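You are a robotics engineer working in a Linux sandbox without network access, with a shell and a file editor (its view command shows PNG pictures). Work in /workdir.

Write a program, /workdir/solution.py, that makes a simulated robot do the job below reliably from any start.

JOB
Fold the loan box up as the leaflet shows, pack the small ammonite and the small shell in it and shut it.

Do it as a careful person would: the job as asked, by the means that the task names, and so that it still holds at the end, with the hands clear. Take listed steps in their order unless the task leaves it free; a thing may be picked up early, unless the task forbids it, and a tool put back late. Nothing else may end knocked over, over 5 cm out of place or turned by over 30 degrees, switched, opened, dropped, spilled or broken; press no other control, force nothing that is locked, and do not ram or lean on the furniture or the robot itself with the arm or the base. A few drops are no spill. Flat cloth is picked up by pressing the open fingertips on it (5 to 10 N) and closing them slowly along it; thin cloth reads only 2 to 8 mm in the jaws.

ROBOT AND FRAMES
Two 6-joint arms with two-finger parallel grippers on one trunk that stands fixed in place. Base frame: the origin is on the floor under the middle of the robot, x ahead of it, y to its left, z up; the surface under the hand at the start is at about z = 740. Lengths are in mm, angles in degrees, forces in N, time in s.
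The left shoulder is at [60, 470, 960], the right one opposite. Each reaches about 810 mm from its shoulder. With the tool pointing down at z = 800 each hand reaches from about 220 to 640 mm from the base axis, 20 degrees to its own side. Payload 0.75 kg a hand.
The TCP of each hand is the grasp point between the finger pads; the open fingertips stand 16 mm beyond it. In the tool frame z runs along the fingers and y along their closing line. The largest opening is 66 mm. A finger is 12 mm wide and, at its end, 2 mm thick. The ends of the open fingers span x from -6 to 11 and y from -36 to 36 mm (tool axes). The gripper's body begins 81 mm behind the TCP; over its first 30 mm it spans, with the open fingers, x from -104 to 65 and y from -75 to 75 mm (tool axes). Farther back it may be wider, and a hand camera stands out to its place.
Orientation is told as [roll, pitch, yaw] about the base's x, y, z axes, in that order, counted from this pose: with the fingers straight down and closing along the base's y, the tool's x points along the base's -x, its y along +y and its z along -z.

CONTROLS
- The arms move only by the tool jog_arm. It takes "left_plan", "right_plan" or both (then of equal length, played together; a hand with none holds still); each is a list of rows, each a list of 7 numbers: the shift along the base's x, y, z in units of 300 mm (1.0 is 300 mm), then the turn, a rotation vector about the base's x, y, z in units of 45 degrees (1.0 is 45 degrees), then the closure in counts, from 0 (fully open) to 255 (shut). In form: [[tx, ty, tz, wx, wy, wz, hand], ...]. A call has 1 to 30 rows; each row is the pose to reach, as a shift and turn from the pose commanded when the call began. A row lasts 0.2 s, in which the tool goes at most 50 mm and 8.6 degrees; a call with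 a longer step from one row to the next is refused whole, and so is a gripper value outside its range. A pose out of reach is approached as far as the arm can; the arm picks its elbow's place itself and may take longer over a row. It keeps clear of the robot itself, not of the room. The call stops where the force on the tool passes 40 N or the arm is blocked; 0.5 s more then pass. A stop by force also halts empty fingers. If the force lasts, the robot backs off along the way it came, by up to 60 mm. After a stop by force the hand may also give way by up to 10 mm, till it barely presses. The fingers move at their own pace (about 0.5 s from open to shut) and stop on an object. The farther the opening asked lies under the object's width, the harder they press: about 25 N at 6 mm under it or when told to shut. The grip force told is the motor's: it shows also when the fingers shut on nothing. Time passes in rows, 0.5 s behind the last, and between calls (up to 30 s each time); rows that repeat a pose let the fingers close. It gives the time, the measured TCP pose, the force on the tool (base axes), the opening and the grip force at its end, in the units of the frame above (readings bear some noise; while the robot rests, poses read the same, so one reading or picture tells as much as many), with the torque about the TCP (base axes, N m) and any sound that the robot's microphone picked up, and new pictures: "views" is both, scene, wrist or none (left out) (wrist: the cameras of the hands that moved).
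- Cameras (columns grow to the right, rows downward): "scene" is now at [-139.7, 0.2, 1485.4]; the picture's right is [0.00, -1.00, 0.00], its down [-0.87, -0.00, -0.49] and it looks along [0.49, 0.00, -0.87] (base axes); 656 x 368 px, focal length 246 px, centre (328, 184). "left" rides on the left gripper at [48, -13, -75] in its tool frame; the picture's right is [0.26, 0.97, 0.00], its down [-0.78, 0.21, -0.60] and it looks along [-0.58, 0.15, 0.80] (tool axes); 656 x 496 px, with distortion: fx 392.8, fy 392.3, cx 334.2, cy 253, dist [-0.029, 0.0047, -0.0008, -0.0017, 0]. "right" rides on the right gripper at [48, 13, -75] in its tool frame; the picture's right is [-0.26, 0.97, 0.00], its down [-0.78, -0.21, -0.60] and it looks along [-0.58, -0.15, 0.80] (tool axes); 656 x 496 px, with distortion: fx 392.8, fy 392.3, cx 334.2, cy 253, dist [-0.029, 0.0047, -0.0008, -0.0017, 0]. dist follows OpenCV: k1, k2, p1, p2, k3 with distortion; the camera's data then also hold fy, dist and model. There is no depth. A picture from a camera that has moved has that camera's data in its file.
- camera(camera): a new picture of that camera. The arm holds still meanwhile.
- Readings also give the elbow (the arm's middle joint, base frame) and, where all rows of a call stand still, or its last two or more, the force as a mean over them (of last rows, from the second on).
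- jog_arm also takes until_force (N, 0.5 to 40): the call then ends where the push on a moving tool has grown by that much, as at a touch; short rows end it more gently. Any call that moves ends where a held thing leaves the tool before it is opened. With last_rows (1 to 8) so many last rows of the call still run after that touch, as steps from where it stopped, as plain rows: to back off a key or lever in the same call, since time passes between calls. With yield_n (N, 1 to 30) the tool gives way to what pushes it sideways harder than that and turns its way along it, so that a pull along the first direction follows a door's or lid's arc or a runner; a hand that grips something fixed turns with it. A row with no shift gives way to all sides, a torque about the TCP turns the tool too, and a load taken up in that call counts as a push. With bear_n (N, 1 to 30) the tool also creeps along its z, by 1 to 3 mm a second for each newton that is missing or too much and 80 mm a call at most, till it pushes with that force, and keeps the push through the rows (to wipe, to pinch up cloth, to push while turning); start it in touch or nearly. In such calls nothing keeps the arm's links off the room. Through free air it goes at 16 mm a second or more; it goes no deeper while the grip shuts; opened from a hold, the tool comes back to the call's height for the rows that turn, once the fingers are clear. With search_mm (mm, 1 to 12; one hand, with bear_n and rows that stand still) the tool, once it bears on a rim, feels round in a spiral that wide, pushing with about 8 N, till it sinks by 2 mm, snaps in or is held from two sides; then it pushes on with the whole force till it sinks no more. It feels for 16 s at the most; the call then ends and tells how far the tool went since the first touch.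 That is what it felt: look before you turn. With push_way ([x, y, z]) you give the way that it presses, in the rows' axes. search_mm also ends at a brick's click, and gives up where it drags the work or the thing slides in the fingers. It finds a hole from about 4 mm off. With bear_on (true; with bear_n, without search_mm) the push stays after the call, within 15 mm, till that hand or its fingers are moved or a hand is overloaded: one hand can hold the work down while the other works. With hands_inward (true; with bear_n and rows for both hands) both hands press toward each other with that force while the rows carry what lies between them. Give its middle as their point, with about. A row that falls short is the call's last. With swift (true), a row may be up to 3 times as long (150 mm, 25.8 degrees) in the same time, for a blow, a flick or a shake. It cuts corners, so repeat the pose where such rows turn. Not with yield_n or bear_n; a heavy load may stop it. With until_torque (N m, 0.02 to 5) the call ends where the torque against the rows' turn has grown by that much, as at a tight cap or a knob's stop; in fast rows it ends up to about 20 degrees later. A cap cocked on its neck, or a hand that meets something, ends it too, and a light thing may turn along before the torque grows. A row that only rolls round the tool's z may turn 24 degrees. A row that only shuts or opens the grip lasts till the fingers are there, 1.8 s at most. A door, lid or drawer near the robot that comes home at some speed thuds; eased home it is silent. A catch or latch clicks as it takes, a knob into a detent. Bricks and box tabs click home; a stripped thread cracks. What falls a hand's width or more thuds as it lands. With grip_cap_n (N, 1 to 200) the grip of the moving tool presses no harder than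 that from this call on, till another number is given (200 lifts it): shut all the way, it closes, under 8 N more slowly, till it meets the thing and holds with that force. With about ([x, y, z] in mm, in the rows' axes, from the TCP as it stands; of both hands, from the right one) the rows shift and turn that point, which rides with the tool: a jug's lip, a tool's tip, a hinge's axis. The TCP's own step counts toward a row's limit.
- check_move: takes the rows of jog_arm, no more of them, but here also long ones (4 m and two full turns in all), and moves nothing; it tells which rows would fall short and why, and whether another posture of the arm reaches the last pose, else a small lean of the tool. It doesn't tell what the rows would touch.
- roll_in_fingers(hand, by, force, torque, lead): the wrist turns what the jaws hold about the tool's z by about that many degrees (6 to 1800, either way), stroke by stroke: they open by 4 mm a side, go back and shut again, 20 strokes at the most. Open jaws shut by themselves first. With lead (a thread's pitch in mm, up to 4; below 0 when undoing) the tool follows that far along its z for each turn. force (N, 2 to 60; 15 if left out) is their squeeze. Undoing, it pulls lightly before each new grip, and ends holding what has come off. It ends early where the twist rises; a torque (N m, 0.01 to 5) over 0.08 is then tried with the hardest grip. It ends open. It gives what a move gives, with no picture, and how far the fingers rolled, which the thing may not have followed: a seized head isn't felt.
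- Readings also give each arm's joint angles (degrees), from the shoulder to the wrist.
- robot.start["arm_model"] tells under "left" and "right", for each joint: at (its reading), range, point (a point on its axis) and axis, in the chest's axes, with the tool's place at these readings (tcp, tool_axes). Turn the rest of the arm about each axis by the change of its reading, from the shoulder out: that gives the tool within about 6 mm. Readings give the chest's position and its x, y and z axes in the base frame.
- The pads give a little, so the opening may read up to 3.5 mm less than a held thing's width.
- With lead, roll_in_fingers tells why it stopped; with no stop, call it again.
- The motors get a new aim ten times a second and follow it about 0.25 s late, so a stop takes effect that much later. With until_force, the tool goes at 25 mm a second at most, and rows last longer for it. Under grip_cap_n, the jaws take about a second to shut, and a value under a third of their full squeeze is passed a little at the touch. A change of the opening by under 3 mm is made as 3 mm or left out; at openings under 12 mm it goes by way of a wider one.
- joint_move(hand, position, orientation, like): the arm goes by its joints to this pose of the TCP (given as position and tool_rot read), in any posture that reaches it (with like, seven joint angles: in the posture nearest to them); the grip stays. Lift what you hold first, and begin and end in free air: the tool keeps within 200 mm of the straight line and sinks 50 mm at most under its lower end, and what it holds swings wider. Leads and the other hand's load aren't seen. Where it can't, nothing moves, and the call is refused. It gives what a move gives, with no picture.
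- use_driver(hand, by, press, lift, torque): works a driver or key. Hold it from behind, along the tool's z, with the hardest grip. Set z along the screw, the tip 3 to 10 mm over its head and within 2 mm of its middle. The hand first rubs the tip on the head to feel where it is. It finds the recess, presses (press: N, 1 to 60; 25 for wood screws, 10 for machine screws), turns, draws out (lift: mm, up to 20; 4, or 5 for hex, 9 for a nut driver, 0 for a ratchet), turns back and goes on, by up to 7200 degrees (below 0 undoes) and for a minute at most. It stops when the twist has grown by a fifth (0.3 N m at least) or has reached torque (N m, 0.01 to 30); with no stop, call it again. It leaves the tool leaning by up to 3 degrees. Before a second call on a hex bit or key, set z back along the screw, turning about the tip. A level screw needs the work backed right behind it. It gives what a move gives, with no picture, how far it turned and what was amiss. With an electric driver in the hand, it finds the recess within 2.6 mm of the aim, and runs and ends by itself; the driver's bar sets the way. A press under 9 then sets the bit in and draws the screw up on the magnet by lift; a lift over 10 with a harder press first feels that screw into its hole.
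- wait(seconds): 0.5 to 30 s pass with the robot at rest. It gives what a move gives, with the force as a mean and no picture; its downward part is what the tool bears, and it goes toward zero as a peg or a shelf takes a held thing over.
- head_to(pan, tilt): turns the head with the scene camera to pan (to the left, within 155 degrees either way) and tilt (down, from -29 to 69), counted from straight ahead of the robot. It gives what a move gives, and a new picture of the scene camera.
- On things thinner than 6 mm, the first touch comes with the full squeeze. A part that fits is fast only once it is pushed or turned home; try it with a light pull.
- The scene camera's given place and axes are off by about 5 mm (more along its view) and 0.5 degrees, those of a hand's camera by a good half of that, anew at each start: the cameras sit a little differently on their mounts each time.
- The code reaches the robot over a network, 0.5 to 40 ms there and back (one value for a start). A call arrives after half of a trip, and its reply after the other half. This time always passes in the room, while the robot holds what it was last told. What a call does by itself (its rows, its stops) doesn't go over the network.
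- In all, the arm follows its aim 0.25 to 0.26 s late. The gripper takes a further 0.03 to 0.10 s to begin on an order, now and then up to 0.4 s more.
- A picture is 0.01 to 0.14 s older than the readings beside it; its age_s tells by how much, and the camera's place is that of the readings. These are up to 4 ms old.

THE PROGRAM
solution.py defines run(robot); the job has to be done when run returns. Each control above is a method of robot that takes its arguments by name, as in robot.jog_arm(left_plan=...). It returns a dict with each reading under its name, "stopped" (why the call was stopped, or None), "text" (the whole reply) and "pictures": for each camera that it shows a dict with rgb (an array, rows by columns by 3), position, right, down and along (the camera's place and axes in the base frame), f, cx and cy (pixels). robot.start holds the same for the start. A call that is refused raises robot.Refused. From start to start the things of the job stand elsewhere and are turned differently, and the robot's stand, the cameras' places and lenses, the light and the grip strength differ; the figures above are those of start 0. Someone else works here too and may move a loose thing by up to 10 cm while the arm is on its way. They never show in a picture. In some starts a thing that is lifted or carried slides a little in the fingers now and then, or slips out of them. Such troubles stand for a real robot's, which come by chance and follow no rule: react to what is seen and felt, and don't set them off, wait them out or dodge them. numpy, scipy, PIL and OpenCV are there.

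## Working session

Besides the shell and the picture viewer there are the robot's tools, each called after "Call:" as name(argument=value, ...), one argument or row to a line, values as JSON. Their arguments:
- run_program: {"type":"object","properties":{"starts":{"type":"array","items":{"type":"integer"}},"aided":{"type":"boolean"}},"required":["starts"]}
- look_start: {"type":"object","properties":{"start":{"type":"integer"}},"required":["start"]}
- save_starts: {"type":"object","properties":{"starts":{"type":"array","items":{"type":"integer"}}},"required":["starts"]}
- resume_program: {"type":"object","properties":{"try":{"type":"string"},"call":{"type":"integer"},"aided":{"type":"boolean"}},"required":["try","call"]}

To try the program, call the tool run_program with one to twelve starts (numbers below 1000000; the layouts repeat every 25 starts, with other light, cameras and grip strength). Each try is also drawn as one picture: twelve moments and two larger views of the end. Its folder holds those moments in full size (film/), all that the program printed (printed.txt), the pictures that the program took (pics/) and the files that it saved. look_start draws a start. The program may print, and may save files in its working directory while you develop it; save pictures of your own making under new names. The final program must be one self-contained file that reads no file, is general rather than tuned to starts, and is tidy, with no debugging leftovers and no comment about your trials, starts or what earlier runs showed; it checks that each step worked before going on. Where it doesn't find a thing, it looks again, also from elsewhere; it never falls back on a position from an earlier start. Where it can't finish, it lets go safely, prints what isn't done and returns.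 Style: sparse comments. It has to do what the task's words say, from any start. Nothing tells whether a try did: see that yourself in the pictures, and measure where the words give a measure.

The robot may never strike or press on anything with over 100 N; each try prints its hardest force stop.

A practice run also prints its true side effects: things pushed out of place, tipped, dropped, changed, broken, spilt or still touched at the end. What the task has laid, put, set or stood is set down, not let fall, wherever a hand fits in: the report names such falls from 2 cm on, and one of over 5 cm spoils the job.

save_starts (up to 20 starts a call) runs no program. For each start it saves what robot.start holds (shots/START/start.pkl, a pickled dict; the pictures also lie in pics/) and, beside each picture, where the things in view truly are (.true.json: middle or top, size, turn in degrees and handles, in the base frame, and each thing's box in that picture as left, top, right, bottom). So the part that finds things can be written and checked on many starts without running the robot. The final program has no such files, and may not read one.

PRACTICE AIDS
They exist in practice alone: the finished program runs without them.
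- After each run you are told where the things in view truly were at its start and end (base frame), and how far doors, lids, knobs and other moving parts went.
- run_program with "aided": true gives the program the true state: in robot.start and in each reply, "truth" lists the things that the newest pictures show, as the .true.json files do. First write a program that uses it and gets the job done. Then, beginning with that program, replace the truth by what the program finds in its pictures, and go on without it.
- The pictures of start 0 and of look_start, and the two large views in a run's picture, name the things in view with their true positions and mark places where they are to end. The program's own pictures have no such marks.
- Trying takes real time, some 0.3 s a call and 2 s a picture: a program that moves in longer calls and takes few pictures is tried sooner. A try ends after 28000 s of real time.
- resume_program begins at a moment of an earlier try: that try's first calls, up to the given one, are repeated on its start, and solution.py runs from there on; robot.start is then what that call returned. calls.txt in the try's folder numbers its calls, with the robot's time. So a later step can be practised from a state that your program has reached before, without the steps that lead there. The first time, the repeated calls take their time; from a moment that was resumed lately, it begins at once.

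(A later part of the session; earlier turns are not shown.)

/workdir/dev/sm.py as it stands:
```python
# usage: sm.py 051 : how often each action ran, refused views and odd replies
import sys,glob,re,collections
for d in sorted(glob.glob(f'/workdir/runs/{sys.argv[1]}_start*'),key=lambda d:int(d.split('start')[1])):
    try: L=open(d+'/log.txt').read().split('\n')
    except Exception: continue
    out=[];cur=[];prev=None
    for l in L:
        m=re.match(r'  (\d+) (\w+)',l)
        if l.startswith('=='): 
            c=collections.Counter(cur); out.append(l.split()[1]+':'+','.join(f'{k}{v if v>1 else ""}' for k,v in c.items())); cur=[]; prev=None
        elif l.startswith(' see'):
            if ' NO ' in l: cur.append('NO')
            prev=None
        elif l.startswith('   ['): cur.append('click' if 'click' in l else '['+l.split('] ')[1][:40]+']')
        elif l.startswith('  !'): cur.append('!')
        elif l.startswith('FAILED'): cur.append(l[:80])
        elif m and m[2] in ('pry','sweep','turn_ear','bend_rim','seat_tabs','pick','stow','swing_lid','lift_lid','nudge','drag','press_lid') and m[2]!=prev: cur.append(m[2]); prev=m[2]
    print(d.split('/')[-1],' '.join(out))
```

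Call:
run_program(
  starts=[3,28,67,69,70,71],
  aided=true,
)

```text
start 3: the program ran to its end; ended at 1187 s after 508 calls; force stops 0; side effects: none; picture: runs/071_start3/film.png
truly, at the start (base frame, mm): loan box middle [355.0, -44.0, 741.0], turned 139.0 degrees; small ammonite middle [650.0, -152.0, 751.0], turned -87.0 degrees; loan box inside top [354.0, -45.0, 743.0], turned 139.0 degrees; small shell middle [574.0, 100.0, 751.0], turned 157.0 degrees; loan box right front ear middle [338.0, 97.0, 741.0], turned to -0.0 degrees (shut 90.0, open 0.0); loan box inner wall middle [453.0, 68.0, 741.0], turned to 0.0 degrees (shut 90.0, open 0.0); loan box wall top middle [435.0, 48.0, 741.0], turned to -0.0 degrees (shut 90.0, open 0.0); loan box front wall middle [417.0, 27.0, 741.0], turned to -0.0 degrees (shut 90.0, open 0.0); loan box left back ear middle [374.0, -184.0, 741.0], turned to 0.0 degrees (shut 90.0, open 0.0); loan box left lid wing middle [306.0, -246.0, 741.0], turned to 0.0 degrees (shut 90.0, open 0.0); box leaflet middle [632.0, -460.0, 873.0], turned -136.0 degrees; loan box right side middle [275.0, 26.0, 741.0], turned to -0.0 degrees (shut 90.0, open 0.0); loan box left side middle [436.0, -114.0, 741.0], turned to -0.0 degrees (shut 90.0, open 0.0); loan box left front ear middle [498.0, -42.0, 741.0], turned to -0.0 degrees (shut 90.0, open 0.0); loan box back wall middle [294.0, -115.0, 741.0], turned to -0.0 degrees (shut 90.0, open 0.0); loan box lid middle [236.0, -182.0, 741.0], turned to 0.0 degrees (shut 90.0, open 0.0)
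truly, at the end (base frame, mm): loan box middle [363.0, 8.0, 741.0], turned 179.0 degrees; box leaflet middle [632.0, -460.0, 873.0], turned -136.0 degrees; loan box wall top middle [365.0, 74.0, 791.0], turned to 84.8 degrees (shut 90.0, open 0.0); loan box right front ear middle [312.0, 75.0, 766.0], turned to 89.6 degrees (shut 90.0, open 0.0); loan box front wall middle [365.0, 77.0, 766.0], turned to 89.4 degrees (shut 90.0, open 0.0); loan box inner wall middle [365.0, 70.0, 767.0], turned to 94.3 degrees (shut 90.0, open 0.0); loan box lid flap middle [365.0, 66.0, 771.0], turned to 87.1 degrees (shut 90.0, open 0.0); loan box back wall middle [362.0, -62.0, 766.0], turned to 87.4 degrees (shut 90.0, open 0.0); loan box right back ear middle [308.0, -57.0, 766.0], turned to 89.5 degrees (shut 90.0, open 0.0)
truly, parts that move: loan box right front ear turns from 90 (shut) to 0 (open) degrees: -0 at the start, -16.5 to 149.1 on the way, 89.6 at the end; loan box inner wall turns from 90 (shut) to 0 (open) degrees: 0 at the start, 0 to 120.1 on the way, 94.3 at the end; loan box wall top turns from 90 (shut) to 0 (open) degrees: -0 at the start, -0.1 to 86.2 on the way, 84.8 at the end; loan box front wall turns from 90 (shut) to 0 (open) degrees: -0 at the start, -1.8 to 90.9 on the way, 89.4 at the end; loan box left back ear turns from 90 (shut) to 0 (open) degrees: 0 at the start, -6.5 to 147.5 on the way, 89.4 at the end; loan box left lid wing turns from 90 (shut) to 0 (open) degrees: 0 at the start, 0 to 162.2 on the way, 94.4 at the end; loan box right side turns from 90 (shut) to 0 (open) degrees: -0 at the start, -0 to 142.1 on the way, 89.2 at the end; loan box left side turns from 90 (shut) to 0 (open) degrees: -0 at the start, -0 to 137.7 on the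 way, 89.2 at the end
== s10 call 506 t=1178

start 28: the program ran to its end; ended at 1231 s after 533 calls; force stops 0; side effects: none; picture: runs/071_start28/film.png
truly, at the start (base frame, mm): loan box middle [355.0, -44.0, 741.0], turned 139.0 degrees; small ammonite middle [650.0, -152.0, 751.0], turned -87.0 degrees; loan box inside top [354.0, -45.0, 743.0], turned 139.0 degrees; small shell middle [574.0, 100.0, 751.0], turned 157.0 degrees; loan box right front ear middle [338.0, 97.0, 741.0], turned to -0.0 degrees (shut 90.0, open 0.0); loan box inner wall middle [453.0, 68.0, 741.0], turned to 0.0 degrees (shut 90.0, open 0.0); loan box wall top middle [435.0, 48.0, 741.0], turned to -0.0 degrees (shut 90.0, open 0.0); loan box front wall middle [417.0, 27.0, 741.0], turned to -0.0 degrees (shut 90.0, open 0.0); loan box right side middle [275.0, 26.0, 741.0], turned to -0.0 degrees (shut 90.0, open 0.0); loan box left back ear middle [374.0, -184.0, 741.0], turned to 0.0 degrees (shut 90.0, open 0.0); loan box left lid wing middle [306.0, -246.0, 741.0], turned to 0.0 degrees (shut 90.0, open 0.0); loan box back wall middle [294.0, -115.0, 741.0], turned to -0.0 degrees (shut 90.0, open 0.0); loan box left side middle [436.0, -114.0, 741.0], turned to -0.0 degrees (shut 90.0, open 0.0); loan box lid middle [236.0, -182.0, 741.0], turned to 0.0 degrees (shut 90.0, open 0.0); loan box left front ear middle [498.0, -42.0, 741.0], turned to -0.0 degrees (shut 90.0, open 0.0); loan box lid flap middle [181.0, -245.0, 741.0], turned to 0.0 degrees (shut 90.0, open 0.0)
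truly, at the end (base frame, mm): loan box middle [357.0, 3.0, 741.0], turned 178.0 degrees; box leaflet middle [632.0, -460.0, 873.0], turned -136.0 degrees; loan box wall top middle [359.0, 69.0, 791.0], turned to 82.3 degrees (shut 90.0, open 0.0); loan box right front ear middle [307.0, 71.0, 766.0], turned to 89.6 degrees (shut 90.0, open 0.0); loan box front wall middle [359.0, 73.0, 766.0], turned to 89.5 degrees (shut 90.0, open 0.0); loan box inner wall middle [359.0, 66.0, 767.0], turned to 96.8 degrees (shut 90.0, open 0.0); loan box back wall middle [355.0, -67.0, 766.0], turned to 87.4 degrees (shut 90.0, open 0.0); loan box right back ear middle [301.0, -61.0, 766.0], turned to 89.5 degrees (shut 90.0, open 0.0); loan box lid flap middle [359.0, 61.0, 771.0], turned to 87.1 degrees (shut 90.0, open 0.0)
truly, parts that move: loan box right front ear turns from 90 (shut) to 0 (open) degrees: -0 at the start, -18.7 to 149.9 on the way, 89.6 at the end; loan box inner wall turns from 90 (shut) to 0 (open) degrees: 0 at the start, 0 to 119.9 on the way, 96.8 at the end; loan box wall top turns from 90 (shut) to 0 (open) degrees: -0 at the start, -0.1 to 82.8 on the way, 82.3 at the end; loan box front wall turns from 90 (shut) to 0 (open) degrees: -0 at the start, -2.5 to 90.6 on the way, 89.5 at the end; loan box right side turns from 90 (shut) to 0 (open) degrees: -0 at the start, -0 to 142.9 on the way, 89.2 at the end; loan box left back ear turns from 90 (shut) to 0 (open) degrees: 0 at the start, -4.2 to 148 on the way, 89.5 at the end; loan box left lid wing turns from 90 (shut) to 0 (open) degrees: 0 at the start, 0 to 161.3 on the way, 93.5 at the end; loan box back wall turns from 90 (shut) to 0 (open) degrees: -0 at the start, -1.9 to 90.5 on the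 way, 87.4 at the end
== s10 call 531 t=1223

start 67: the program ran to its end; ended at 1119 s after 508 calls; force stops 0; side effects: none; picture: runs/071_start67/film.png
truly, at the start (base frame, mm): loan box middle [324.0, -149.0, 741.0], turned -164.0 degrees; small ammonite middle [446.0, 137.0, 751.0], turned 57.0 degrees; loan box inside top [325.0, -151.0, 743.0], turned -164.0 degrees; small shell middle [458.0, 223.0, 751.0], turned -159.0 degrees; loan box front wall middle [299.0, -59.0, 741.0], turned to -0.0 degrees (shut 90.0, open 0.0); loan box back wall middle [350.0, -239.0, 741.0], turned to -0.0 degrees (shut 90.0, open 0.0); loan box right side middle [222.0, -178.0, 741.0], turned to -0.0 degrees (shut 90.0, open 0.0); loan box left side middle [426.0, -120.0, 741.0], turned to -0.0 degrees (shut 90.0, open 0.0); loan box wall top middle [291.0, -32.0, 741.0], turned to -0.0 degrees (shut 90.0, open 0.0); loan box left front ear middle [400.0, -29.0, 741.0], turned to -0.0 degrees (shut 90.0, open 0.0); loan box inner wall middle [283.0, -6.0, 741.0], turned to 0.0 degrees (shut 90.0, open 0.0); loan box right back ear middle [247.0, -268.0, 741.0], turned to 0.0 degrees (shut 90.0, open 0.0); loan box left back ear middle [451.0, -210.0, 741.0], turned to 0.0 degrees (shut 90.0, open 0.0); loan box lid middle [374.0, -325.0, 741.0], turned to 0.0 degrees (shut 90.0, open 0.0); loan box right lid wing middle [283.0, -353.0, 741.0], turned to 0.0 degrees (shut 90.0, open 0.0); loan box left lid wing middle [466.0, -301.0, 741.0], turned to 0.0 degrees (shut 90.0, open 0.0)
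truly, at the end (base frame, mm): loan box middle [356.0, 104.0, 741.0], turned -180.0 degrees; loan box wall top middle [355.0, 170.0, 791.0], turned to 82.3 degrees (shut 90.0, open 0.0); girdle plate middle [370.0, 678.0, 801.0], turned 0.0 degrees; loan box right front ear middle [303.0, 169.0, 766.0], turned to 89.6 degrees (shut 90.0, open 0.0); loan box front wall middle [355.0, 173.0, 766.0], turned to 89.5 degrees (shut 90.0, open 0.0); loan box inner wall middle [355.0, 166.0, 767.0], turned to 96.7 degrees (shut 90.0, open 0.0); loan box lid flap middle [355.0, 162.0, 770.0], turned to 87.0 degrees (shut 90.0, open 0.0); girdle plate middle [370.0, 723.0, 801.0], turned 0.0 degrees; girdle holder middle [370.0, 700.0, 750.0], turned -90.0 degrees; loan box lid middle [356.0, 97.0, 790.0], turned to 92.6 degrees (shut 90.0, open 0.0); loan box right side middle [274.0, 103.0, 766.0], turned to 89.2 degrees (shut 90.0, open 0.0); loan box right lid wing middle [280.0, 99.0, 772.0], turned to 93.3 degrees (shut 90.0, open 0.0); loan box left lid wing middle [432.0, 100.0, 772.0], turned to 93.9 degrees (shut 90.0, open 0.0); loan box left side middle [438.0, 104.0, 766.0], turned to 89.2 degrees (shut 90.0, open 0.0); skull middle [215.0, 752.0, 752.0], turned -90.0 degrees; loan box back wall middle [356.0, 34.0, 766.0], turned to 87.4 degrees (shut 90.0, open 0.0)
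truly, parts that move: loan box front wall turns from 90 (shut) to 0 (open) degrees: -0 at the start, -2.1 to 90.7 on the way, 89.5 at the end; loan box back wall turns from 90 (shut) to 0 (open) degrees: -0 at the start, -1.9 to 90.5 on the way, 87.4 at the end; loan box right side turns from 90 (shut) to 0 (open) degrees: -0 at the start, -0 to 139.8 on the way, 89.2 at the end; loan box left side turns from 90 (shut) to 0 (open) degrees: -0 at the start, -0 to 136.7 on the way, 89.2 at the end; loan box wall top turns from 90 (shut) to 0 (open) degrees: -0 at the start, -0.1 to 82.6 on the way, 82.3 at the end; loan box left front ear turns from 90 (shut) to 0 (open) degrees: -0 at the start, -4.6 to 147.2 on the way, 89.6 at the end; loan box inner wall turns from 90 (shut) to 0 (open) degrees: 0 at the start, 0 to 120.1 on the way, 96.7 at the end; loan box right back ear turns from 90 (shut) to 0 (open) degrees: 0 at the start, -11 to 150.1 on the way, 89.5 at the end
== s10 call 506 t=1111

start 69: the program ran to its end; ended at 1216 s after 541 calls; force stops 0; side effects: none; picture: runs/071_start69/film.png
truly, at the start (base frame, mm): loan box middle [388.0, -184.0, 741.0], turned -164.0 degrees; small ammonite middle [450.0, 83.0, 751.0], turned 82.0 degrees; loan box inside top [389.0, -186.0, 743.0], turned -164.0 degrees; small shell middle [532.0, 149.0, 751.0], turned 141.0 degrees; loan box back wall middle [415.0, -274.0, 741.0], turned to -0.0 degrees (shut 90.0, open 0.0); loan box inner wall middle [346.0, -41.0, 741.0], turned to 0.0 degrees (shut 90.0, open 0.0); loan box left back ear middle [516.0, -244.0, 741.0], turned to 0.0 degrees (shut 90.0, open 0.0); loan box right back ear middle [313.0, -304.0, 741.0], turned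 to 0.0 degrees (shut 90.0, open 0.0); loan box lid middle [440.0, -359.0, 741.0], turned to -0.0 degrees (shut 90.0, open 0.0); loan box left side middle [490.0, -154.0, 741.0], turned to -0.0 degrees (shut 90.0, open 0.0); loan box right side middle [286.0, -214.0, 741.0], turned to -0.0 degrees (shut 90.0, open 0.0); loan box wall top middle [354.0, -68.0, 741.0], turned to -0.0 degrees (shut 90.0, open 0.0); loan box left lid wing middle [532.0, -335.0, 741.0], turned to 0.0 degrees (shut 90.0, open 0.0); loan box right lid wing middle [349.0, -389.0, 741.0], turned to 0.0 degrees (shut 90.0, open 0.0); loan box front wall middle [362.0, -94.0, 741.0], turned to -0.0 degrees (shut 90.0, open 0.0); loan box left front ear middle [463.0, -63.0, 741.0], turned to -0.0 degrees (shut 90.0, open 0.0)
truly, at the end (base frame, mm): loan box middle [351.0, 108.0, 741.0], turned 178.0 degrees; loan box wall top middle [353.0, 174.0, 791.0], turned to 82.7 degrees (shut 90.0, open 0.0); loan box right front ear middle [301.0, 175.0, 766.0], turned to 89.6 degrees (shut 90.0, open 0.0); girdle plate middle [470.0, 628.0, 801.0], turned 0.0 degrees; loan box front wall middle [353.0, 177.0, 766.0], turned to 89.4 degrees (shut 90.0, open 0.0); loan box inner wall middle [353.0, 170.0, 767.0], turned to 96.4 degrees (shut 90.0, open 0.0); loan box lid flap middle [353.0, 165.0, 771.0], turned to 87.2 degrees (shut 90.0, open 0.0); girdle plate middle [470.0, 673.0, 801.0], turned 0.0 degrees; skull middle [315.0, 702.0, 752.0], turned -90.0 degrees; girdle holder middle [470.0, 650.0, 750.0], turned -90.0 degrees; loan box lid middle [351.0, 101.0, 791.0], turned to 92.4 degrees (shut 90.0, open 0.0); loan box right side middle [269.0, 110.0, 766.0], turned to 89.2 degrees (shut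 90.0, open 0.0); loan box right lid wing middle [275.0, 106.0, 772.0], turned to 92.5 degrees (shut 90.0, open 0.0); loan box left side middle [433.0, 105.0, 766.0], turned to 89.2 degrees (shut 90.0, open 0.0); loan box right back ear middle [295.0, 44.0, 766.0], turned to 89.5 degrees (shut 90.0, open 0.0); loan box back wall middle [349.0, 38.0, 766.0], turned to 87.4 degrees (shut 90.0, open 0.0)
truly, parts that move: loan box back wall turns from 90 (shut) to 0 (open) degrees: -0 at the start, -0.9 to 90.5 on the way, 87.4 at the end; loan box inner wall turns from 90 (shut) to 0 (open) degrees: 0 at the start, -0.1 to 120.1 on the way, 96.4 at the end; loan box left back ear turns from 90 (shut) to 0 (open) degrees: 0 at the start, -5.2 to 147.3 on the way, 89.5 at the end; loan box right back ear turns from 90 (shut) to 0 (open) degrees: 0 at the start, -19.8 to 149.4 on the way, 89.5 at the end; loan box lid turns from 90 (shut) to 0 (open) degrees: -0 at the start, -0 to 92.4 on the way, 92.4 at the end; loan box left side turns from 90 (shut) to 0 (open) degrees: -0 at the start, -0 to 137.1 on the way, 89.2 at the end; loan box right side turns from 90 (shut) to 0 (open) degrees: -0 at the start, -0 to 143.3 on the way, 89.2 at the end; loan box wall top turns from 90 (shut) to 0 (open) degrees: -0 at the start, -0.1 to 83.1 on the way, 82.7 at the end
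== s10 call 539 t=1208

start 70: the program ran to its end; ended at 1171 s after 505 calls; force stops 0; side effects: none; picture: runs/071_start70/film.png
truly, at the start (base frame, mm): loan box middle [302.0, -240.0, 741.0], turned 152.0 degrees; small ammonite middle [393.0, 13.0, 751.0], turned -108.0 degrees; loan box inside top [301.0, -242.0, 743.0], turned 152.0 degrees; small shell middle [286.0, 118.0, 751.0], turned -23.0 degrees; loan box right front ear middle [254.0, -106.0, 741.0], turned to -0.0 degrees (shut 90.0, open 0.0); loan box inner wall middle [373.0, -109.0, 741.0], turned to 0.0 degrees (shut 90.0, open 0.0); loan box left side middle [395.0, -291.0, 741.0], turned to -0.0 degrees (shut 90.0, open 0.0); loan box wall top middle [359.0, -133.0, 741.0], turned to -0.0 degrees (shut 90.0, open 0.0); loan box left back ear middle [350.0, -373.0, 741.0], turned to 0.0 degrees (shut 90.0, open 0.0); loan box front wall middle [346.0, -158.0, 741.0], turned to -0.0 degrees (shut 90.0, open 0.0); loan box back wall middle [257.0, -323.0, 741.0], turned to -0.0 degrees (shut 90.0, open 0.0); loan box left front ear middle [440.0, -207.0, 741.0], turned to -0.0 degrees (shut 90.0, open 0.0); loan box right side middle [208.0, -190.0, 741.0], turned to -0.0 degrees (shut 90.0, open 0.0); loan box left lid wing middle [297.0, -448.0, 741.0], turned to 0.0 degrees (shut 90.0, open 0.0); loan box lid middle [215.0, -400.0, 741.0], turned to -0.0 degrees (shut 90.0, open 0.0); loan box lid flap middle [175.0, -474.0, 741.0], turned to 0.0 degrees (shut 90.0, open 0.0)
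truly, at the end (base frame, mm): loan box middle [349.0, 107.0, 741.0], turned 179.0 degrees; girdle plate middle [370.0, 578.0, 801.0], turned 0.0 degrees; girdle plate middle [370.0, 623.0, 801.0], turned 0.0 degrees; girdle holder middle [370.0, 600.0, 750.0], turned -90.0 degrees; loan box wall top middle [350.0, 173.0, 791.0], turned to 82.5 degrees (shut 90.0, open 0.0); loan box front wall middle [350.0, 177.0, 766.0], turned to 89.4 degrees (shut 90.0, open 0.0); skull middle [215.0, 652.0, 752.0], turned -90.0 degrees; loan box inner wall middle [350.0, 170.0, 767.0], turned to 96.6 degrees (shut 90.0, open 0.0); loan box lid flap middle [350.0, 165.0, 770.0], turned to 87.0 degrees (shut 90.0, open 0.0); loan box left front ear middle [403.0, 172.0, 766.0], turned to 89.6 degrees (shut 90.0, open 0.0); loan box lid middle [349.0, 100.0, 790.0], turned to 92.6 degrees (shut 90.0, open 0.0); loan box right side middle [267.0, 109.0, 766.0], turned to 89.2 degrees (shut 90.0, open 0.0); loan box right lid wing middle [272.0, 104.0, 772.0], turned to 90.3 degrees (shut 90.0, open 0.0); loan box left lid wing middle [425.0, 102.0, 772.0], turned to 92.0 degrees (shut 90.0, open 0.0); loan box left side middle [431.0, 106.0, 766.0], turned to 89.2 degrees (shut 90.0, open 0.0); narrow tail bone middle [210.0, 788.0, 772.0], turned 0.0 degrees
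truly, parts that move: loan box right front ear turns from 90 (shut) to 0 (open) degrees: -0 at the start, -14.7 to 149.8 on the way, 89.6 at the end; loan box inner wall turns from 90 (shut) to 0 (open) degrees: 0 at the start, 0 to 120.4 on the way, 96.6 at the end; loan box left side turns from 90 (shut) to 0 (open) degrees: -0 at the start, -0 to 135.4 on the way, 89.2 at the end; loan box wall top turns from 90 (shut) to 0 (open) degrees: -0 at the start, -0.1 to 83.3 on the way, 82.5 at the end; loan box left back ear turns from 90 (shut) to 0 (open) degrees: 0 at the start, -2.1 to 147.4 on the way, 89.5 at the end; loan box front wall turns from 90 (shut) to 0 (open) degrees: -0 at the start, -2.2 to 90.7 on the way, 89.4 at the end; loan box back wall turns from 90 (shut) to 0 (open) degrees: -0 at the start, -1.3 to 90.5 on the way, 87.4 at the end; loan box left front ear turns from 90 (shut) to 0 (open) degrees: -0 at the start, -2.1 to 146.5 on the way, 89.6 at the end
== s10 call 503 t=1160

start 71: the program ran to its end; ended at 1065 s after 475 calls; force stops 0; side effects: none; picture: runs/071_start71/film.png
truly, at the start (base frame, mm): loan box middle [311.0, -139.0, 741.0], turned -170.0 degrees; small ammonite middle [502.0, 131.0, 751.0], turned 180.0 degrees; loan box inside top [312.0, -141.0, 743.0], turned -170.0 degrees; small shell middle [288.0, 142.0, 751.0], turned 12.0 degrees; loan box back wall middle [328.0, -231.0, 741.0], turned to -0.0 degrees (shut 90.0, open 0.0); loan box left side middle [416.0, -121.0, 741.0], turned to -0.0 degrees (shut 90.0, open 0.0); loan box front wall middle [295.0, -47.0, 741.0], turned to -0.0 degrees (shut 90.0, open 0.0); loan box right side middle [207.0, -157.0, 741.0], turned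 to -0.0 degrees (shut 90.0, open 0.0); loan box left back ear middle [432.0, -212.0, 741.0], turned to 0.0 degrees (shut 90.0, open 0.0); loan box wall top middle [290.0, -19.0, 741.0], turned to -0.0 degrees (shut 90.0, open 0.0); loan box right back ear middle [223.0, -249.0, 741.0], turned to 0.0 degrees (shut 90.0, open 0.0); loan box left front ear middle [399.0, -27.0, 741.0], turned to -0.0 degrees (shut 90.0, open 0.0); loan box inner wall middle [286.0, 8.0, 741.0], turned to 0.0 degrees (shut 90.0, open 0.0); loan box lid middle [343.0, -318.0, 741.0], turned to -0.0 degrees (shut 90.0, open 0.0); loan box left lid wing middle [437.0, -305.0, 741.0], turned to 0.0 degrees (shut 90.0, open 0.0); loan box right lid wing middle [250.0, -338.0, 741.0], turned to 0.0 degrees (shut 90.0, open 0.0)
truly, at the end (base frame, mm): loan box middle [347.0, 113.0, 741.0], turned -178.0 degrees; girdle plate middle [370.0, 628.0, 801.0], turned 0.0 degrees; girdle plate middle [370.0, 673.0, 801.0], turned 0.0 degrees; loan box wall top middle [345.0, 179.0, 791.0], turned to 82.0 degrees (shut 90.0, open 0.0); girdle holder middle [370.0, 650.0, 750.0], turned -90.0 degrees; loan box front wall middle [345.0, 183.0, 766.0], turned to 89.5 degrees (shut 90.0, open 0.0); loan box right front ear middle [293.0, 178.0, 766.0], turned to 89.6 degrees (shut 90.0, open 0.0); loan box inner wall middle [345.0, 175.0, 767.0], turned to 97.1 degrees (shut 90.0, open 0.0); loan box lid flap middle [345.0, 171.0, 771.0], turned to 87.2 degrees (shut 90.0, open 0.0); skull middle [215.0, 702.0, 752.0], turned -90.0 degrees; loan box lid middle [347.0, 106.0, 791.0], turned to 92.4 degrees (shut 90.0, open 0.0); loan box right lid wing middle [271.0, 107.0, 772.0], turned to 92.5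 degrees (shut 90.0, open 0.0); loan box right side middle [265.0, 111.0, 766.0], turned to 89.2 degrees (shut 90.0, open 0.0); loan box left side middle [429.0, 116.0, 766.0], turned to 89.2 degrees (shut 90.0, open 0.0); loan box right back ear middle [295.0, 46.0, 766.0], turned to 89.5 degrees (shut 90.0, open 0.0); loan box back wall middle [349.0, 43.0, 766.0], turned to 87.4 degrees (shut 90.0, open 0.0)
truly, parts that move: loan box back wall turns from 90 (shut) to 0 (open) degrees: -0 at the start, -3.1 to 90.5 on the way, 87.4 at the end; loan box left side turns from 90 (shut) to 0 (open) degrees: -0 at the start, -0 to 135.7 on the way, 89.2 at the end; loan box front wall turns from 90 (shut) to 0 (open) degrees: -0 at the start, -0.9 to 90.8 on the way, 89.5 at the end; loan box right side turns from 90 (shut) to 0 (open) degrees: -0 at the start, -0 to 142.2 on the way, 89.2 at the end; loan box left back ear turns from 90 (shut) to 0 (open) degrees: 0 at the start, -2.5 to 147.4 on the way, 89.5 at the end; loan box wall top turns from 90 (shut) to 0 (open) degrees: -0 at the start, -0.1 to 82.4 on the way, 82 at the end; loan box right back ear turns from 90 (shut) to 0 (open) degrees: 0 at the start, -16.7 to 149.1 on the way, 89.5 at the end; loan box left front ear turns from 90 (shut) to 0 (open) degrees: -0 at the start, -2.6 to 147.2 on the way, 89.6 at the end
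== s10 call 473 t=1057
```

```bash
cd /workdir; python3 dev/sm.py 071
```

```text
071_start3 s1:NO4 s2:pick s3:drag2 s4:pry2,sweep2,drag s5:drag3,turn_ear4 s6:pry,sweep s7:bend_rim,seat_tabs,click s8:drag3,pry3,sweep3 s9:drag,pick2,!,stow2 s10:lift_lid,swing_lid
071_start28 s1: s2:pick,[stopped in row 8 (left hand): the held t] s3:drag3,NO s4:pry2,sweep2,drag s5:drag3,turn_ear4 s6:pry,sweep s7:bend_rim,seat_tabs,click s8:drag3,pry3,sweep3 s9:drag,pick2,stow2 s10:lift_lid,swing_lid
071_start67 s1: s2:pick s3:drag2 s4:pry2,sweep2,drag s5:drag,turn_ear4 s6:pry,sweep s7:bend_rim,seat_tabs,click s8:drag2,pry3,sweep3 s9:pick2,stow2 s10:lift_lid,swing_lid
071_start69 s1: s2:pick s3:drag2 s4:pry2,sweep2,drag s5:drag,turn_ear4 s6:pry,sweep s7:bend_rim,seat_tabs,click s8:drag4,pry5,sweep5 s9:pick2,stow2 s10:lift_lid,swing_lid
071_start70 s1: s2:pick s3:drag2 s4:pry2,sweep2,drag s5:drag2,turn_ear4 s6:pry,sweep s7:bend_rim,seat_tabs,click s8:drag3,pry3,sweep3 s9:pick3,stow2 s10:lift_lid,swing_lid
071_start71 s1: s2:pick s3:drag s4:pry2,sweep2,drag s5:drag,turn_ear4 s6:pry,sweep s7:bend_rim,seat_tabs,click s8:drag2,pry3,sweep3 s9:pick2,stow2 s10:lift_lid,swing_lid
```

```bash
cd /workdir; sed -n '/== s1 /,/== s2 /p' runs/071_start28/log.txt | sed 's/  */ /g' | cut -c1-200; grep -A3 -B3 '  !' runs/071_start3/log.txt | sed 's/  */ /g'| cut -c1-200; echo; sed -n '/== s8 /,/== s9 /p' runs/071_start70/log.txt | sed 's/  */ /g' | cut -c1-170
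```

```text
== s1 call 35 t=84
 38 travel l tip[ -51.4 -250. 68.9] e[ 3.5 0.9 -3.7] F[3.1 0.7 0.4] g65.9/66 G0
 40 pick l tip[ -63.8 -252.6 33.4] e[-0.2 0.9 -0.1] F[5.3 0.4 0.9] g65.9/66 G0
 41 pick l tip[ -70.7 -255. 5.1] e[-0.8 -0.9 1. ] F[6.1 0.6 0.5] g65.9/66 G0
 42 pick shell=(576,100,751) l tip[ -73. -255.4 4.9] e[-3. -1.3 0.7] F[-2.5 -0.3 6.1] g43.9/0 G16
 [43] stopped in row 8 (left hand): the held thing left the tool; the commanded pose is now the measured one
 43 set_aside shell=(572,161,751) 
 49 travel l tip[ -24.6 -295.8 68.2] e[ 2. 0.2 -5.8] F[ 5.7 1.1 -0.2] g65.9/66 G0
 51 pick shell=(626,122,751) l tip[ -31.2 -297.4 39. ] e[-2. 0.9 5. ] F[0.4 0.6 1.5] g65.9/66 G0
 52 pick shell=(635,116,751) l tip[ -31.9 -297.6 38. ] e[-2.7 0.6 4. ] F[ 6.5 1. -0.1] g65.9/66 G0
 53 pick l tip[ -31. -297.5 36.2] e[-1.8 0.7 2.2] F[-8.1 -0.5 -2.2] g65.9/66 G0
 54 pick l tip[ -31.2 -297.5 38.9] e[-2. 0.7 5. ] F[ 1.7 0.7 -0.6] g65.9/66 G0
 55 pick l tip[ -31.2 -297.7 39.2] e[-2. 0.6 5.3] F[ 0.1 -0. -1.2] g65.9/66 G0
 56 pick l tip[ -33.1 -298.3 9. ] e[-3.9 -0. 5. ] F[-0.8 0.1 1. ] g65.9/66 G0
 57 pick l tip[ -29.2 -298.2 2. ] e[-0.3 0. -2. ] F[3.7 1.5 1.1] g0.0/0 G17
 58 withdraw l tip[ -33.1 -299.2 60.3] e[-3.8 -0.9 6.3] F[-3.5 -0.4 -2.4] g14.1/14 G0
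== s2 call 60 t=132
 419 pick <89.4 84.9 94.2 tab 7.5,-0.6 G0.0> r tip[-282.2 153.5 31.6] e[-0.8 0.8 -0.3] F[-0.6 0.2 -1.5] g66.1/66 G0
 420 pick <89.4 84.9 94.2 tab 7.5,-0.6 G0.1> r tip[-293. 147. 8.] e[-1. 0.4 3.5] F[5.5 3.4 0.6] g66.1/66 G0
 421 pick <89.4 84.9 94.2 tab 7.5,-0.6 G0.2> r tip[-293.1 146.7 7.3] e[-1.2 0.2 2.8] F[4.2 3.4 0.6] g48.8/0 G13
 !422 ['pack', 'stow', 'move'] right apart 286 platform 99 card 32 q2+6.9 q3+0.5
 422 stow ammonite=(400,8,785) <89.4 84.9 94.2 tab 7.5,-0.6 G0.1> r tip[-39.8 -5.9 41. ] e[-1.3 0.2 -0. ] F[0.3 0.4 0.7] g48.8/0 G13
 423 set_down ammonite=(398,8,758) <89.4 84.9 94.2 tab 7.5,-0.6 G0.0> r tip[-37.4 -5.5 14.2] e[ 1. 0.4 -1.3] F[0.8 1.4 0.8] g48.8/0 G12
 424 set_down ammonite=(398,8,754) <89.4 84.9 94.2 tab 7.5,-0.6 G0.0> r tip[-37.6 -5.7 10.6] e[0.8 0.3 4.1] F[2.5 3.8 5.6] g48.8/0 G13

== s8 call 392 t=907
 393 let_go <89.5 82.6 96.5 tab 7.4,-0.4 G0.0> 
 394 travel <89.5 82.6 96.5 tab 7.4,-0.4 G0.0> 
 395 travel <89.5 82.6 96.5 tab 7.4,-0.4 G0.1> 
 396 scene_views <89.5 82.6 96.5 tab 7.4,-0.4 G0.1> 
 397 travel <89.5 82.6 96.5 tab 7.4,-0.4 G0.1> 
 see398 l 30 ok 310 312 0 box[-3.5 6. ] 0.8 top=90~3(83) inner=90~3(96) NBE=90~3(86) FBE=90~2(86)
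 399 travel <89.5 82.6 96.5 tab 7.4,-0.4 G0.0> 
 400 travel <89.5 82.6 96.5 tab 7.4,-0.4 G0.0> 
 see401 l 30 ok 114 117 0 box[-2.8 6.1] 0.8 top=90~3(83) inner=90~3(96) FBE=90~3(86)
 402 travel <89.5 82.6 96.5 tab 7.4,-0.4 G0.1> l tip[ -52.7 -162.2 74.1] e[-0.4 0.1 0.1] F[0.2 1.1 1.2] g65.7/66 G0
 404 pick ammonite=(354,218,751) <89.5 82.6 96.5 tab 7.4,-0.4 G0.1> l tip[ -52. -165.2 33.5] e[ 1. -0.1 -0.5] F[0.8 0.8 0.2] g65.7/66 G0
 405 pick <89.5 82.6 96.5 tab 7.4,-0.4 G0.0> l tip[ -52.5 -165. 3.8] e[ 0.5 0. -0.2] F[-0.1 0.4 0.4] g65.7/66 G0
 406 pick <89.5 82.6 96.5 tab 7.4,-0.4 G7.7> l tip[ -52.1 -166.6 2.6] e[ 0.9 -1.5 -1.4] F[-0.5 0.2 1.4] g0.0/0 G8
 407 withdraw <89.5 82.6 96.5 tab 7.4,-0.4 G0.1> l tip[ -54.4 -165.2 54.4] e[-1.3 -0.2 0.4] F[ 1.5 -1.2 -1.7] g14.1/14 G0
 408 travel <89.5 82.6 96.5 tab 7.4,-0.4 G0.1> 
 409 scene_views <89.5 82.6 96.5 tab 7.4,-0.4 G0.1> 
 410 travel <89.5 82.6 96.5 tab 7.4,-0.4 G0.2> 
 see411 l 30 ok 295 294 0 box[-2.9 6.2] 0.8 top=90~3(83) inner=90~3(96) FBE=90~2(86)
 412 travel <89.5 82.6 96.5 tab 7.4,-0.4 G0.0> 
 413 travel <89.5 82.6 96.5 tab 7.4,-0.4 G0.0> 
 see414 l 30 ok 114 117 0 box[-2.8 6.2] 0.9 top=90~3(83) inner=90~3(96) FBE=90~3(86)
 415 travel <89.5 82.6 96.5 tab 7.4,-0.4 G0.1> l tip[ -1.3 -110.7 91.1] e[-2.1 12.8 18.4] F[-2.3 1.5 -0.7] g66.1/66 G0
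 416 travel <89.5 82.6 96.5 tab 7.4,-0.4 G0.0> l tip[ 0.8 -125.3 72.7] e[ 1.1 -0.9 0.1] F[-0.5 1.1 0.7] g66.1/66 G0
 418 pick <89.5 82.6 96.5 tab 7.4,-0.4 G0.0> l tip[ -0.7 -118.9 33. ] e[ 0.6 -0.4 -0.4] F[-0.8 -0. 1.1] g66.1/66 G0
 419 pick <89.5 82.6 96.5 tab 7.4,-0.4 G0.0> l tip[ -2.1 -112.6 3.5] e[-0.4 -0.4 -0.6] F[ 0.5 -0.9 0.2] g66.1/66 G0
 420 pick <89.5 82.6 96.5 tab 7.4,-0.4 G13.0> l tip[ -2.7 -111.9 3.1] e[-0.9 0.3 -1. ] F[ 1.8 -1.5 3. ] g45.2/0 G13
 421 stow ammonite=(387,113,788) <89.5 82.6 96.5 tab 7.4,-0.4 G12.3> l tip[-37.3 -6.2 40.4] e[-0.1 -0.2 -0.2] F[ 1.6 -1.9 -0.9] g44.8/0 G12
 422 set_down ammonite=(388,113,763) <89.5 82.6 96.5 tab 7.4,-0.4 G12.5> l tip[-37.5 -6.1 15.4] e[-0.2 -0.1 0.3] F[-1.3 0.2 0.4] g44.8/0 G12
 423 set_down ammonite=(387,113,754) <89.5 82.6 96.5 tab 7.4,-0.4 G12.9> l tip[-37. -6.2 6. ] e[ 0.2 -0.2 -0.2] F[ 1. -1. 3.2] g44.8/0 G13
 424 set_down <89.5 82.6 96.5 tab 7.4,-0.4 G0.1> l tip[-37.2 -6.2 6. ] e[ 0. -0.2 -0.2] F[-0. 0.3 0.1] g56.6/57 G0
 425 set_down <89.5 82.6 96.5 tab 7.4,-0.4 G0.1> l tip[-37.9 -4.7 76.1] e[-0.6 1.3 -0.1] F[-0.1 -0.2 -1.2] g56.6/57 G0
 426 travel <89.5 82.6 96.5 tab 7.4,-0.4 G0.1> 
 427 scene_views <89.5 82.6 96.5 tab 7.4,-0.4 G0.1> 
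 428 travel <89.5 82.6 96.5 tab 7.4,-0.4 G0.1> 
 see429 l 30 ok 311 313 0 box[-3.1 6.1] 0.8 top=90~3(83) inner=90~3(96) FBE=90~2(86)
 430 travel <89.5 82.6 96.5 tab 7.4,-0.4 G0.1> 
 431 travel <89.5 82.6 96.5 tab 7.4,-0.4 G0.2> 
 see432 l 30 ok 115 120 1 box[-2.7 6.8] 0.8 top=90~3(83) inner=90~3(96) FBE=90~2(86)
 433 travel <89.5 82.6 96.5 tab 7.4,-0.4 G0.0> l tip[ 42.8 -161.9 73.7] e[-0.1 -0.6 -0.3] F[-0.5 0.2 1.1] g65.7/66 G0
 435 pick <89.5 82.6 96.5 tab 7.4,-0.4 G0.0> l tip[ 44.2 -162.3 34. ] e[0.8 0.5 0.1] F[0.1 0.8 0. ] g65.7/66 G0
 436 pick <89.5 82.6 96.5 tab 7.4,-0.4 G0.1> l tip[ 44. -163.9 2.8] e[ 0.7 -1.1 -1.2] F[-1.2 -0.3 1.3] g65.7/66 G0
 437 pick <89.5 82.6 96.5 tab 7.4,-0.4 G13.5> l tip[ 44.5 -165. 1.9] e[ 1.2 -2.2 -2.1] F[ 0.9 -0.7 4.3] g44.8/0 G14
 438 stow shell=(314,117,790) <89.5 82.6 96.5 tab 7.4,-0.4 G12.6> l tip[35.9 -8.4 40.3] e[-0.1 -2.4 -0.2] F[ 0.8 -2.3 -0.2] g44.8/0 G13
 439 set_down shell=(313,116,762) <89.5 82.6 96.5 tab 7.4,-0.4 G12.9> l tip[36.9 -6.8 12.9] e[ 0.8 -0.7 -2.1] F[-0.2 -1.4 -0.3] g44.8/0 G13
 440 set_down shell=(315,113,764) <89.5 82.6 96.5 tab 7.4,-0.4 G12.4> l tip[35. -4.3 14.4] e[-1. 1.7 -0.6] F[-0. 0.1 -2.6] g44.8/0 G12
 441 set_down <89.5 82.6 96.5 tab 7.4,-0.4 G12.8> l tip[35.4 -4.6 14.8] e[-0.5 1.4 -0.2] F[-2.5 2.2 -2.3] g44.8/0 G13
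 442 set_down shell=(313,115,755) <89.5 82.6 96.5 tab 7.4,-0.4 G13.1> l tip[36.9 -5.8 5.7] e[ 0.9 0.2 -0.3] F[-0.7 -0.6 1.6] g44.8/0 G13
 443 set_down <89.5 82.6 96.5 tab 7.4,-0.4 G0.2> l tip[36.7 -5.8 5.7] e[ 0.7 0.2 -0.3] F[-0.4 -0.4 0.7] g56.6/57 G0
 444 set_down <89.5 82.6 96.5 tab 7.4,-0.4 G0.1> l tip[36. -4.8 77.6] e[0.1 1.3 1.7] F[ 1.3 -0.4 -2.1] g56.6/57 G0
 445 travel <89.5 82.6 96.5 tab 7.4,-0.4 G0.0> 
 see446 l 30 ok 316 316 0 box[-2.8 6.3] 0.8 top=90~3(83) inner=90~3(96) FBE=90~2(86)
 447 travel <89.5 82.6 96.5 tab 7.4,-0.4 G0.1> 
 448 travel <89.5 82.6 96.5 tab 7.4,-0.4 G0.1> 
 see449 l 30 ok 111 116 0 box[-2.6 6.4] 0.8 top=90~3(83) inner=90~3(96) FBE=90~3(86)
== s9 call 449 t=1038
```

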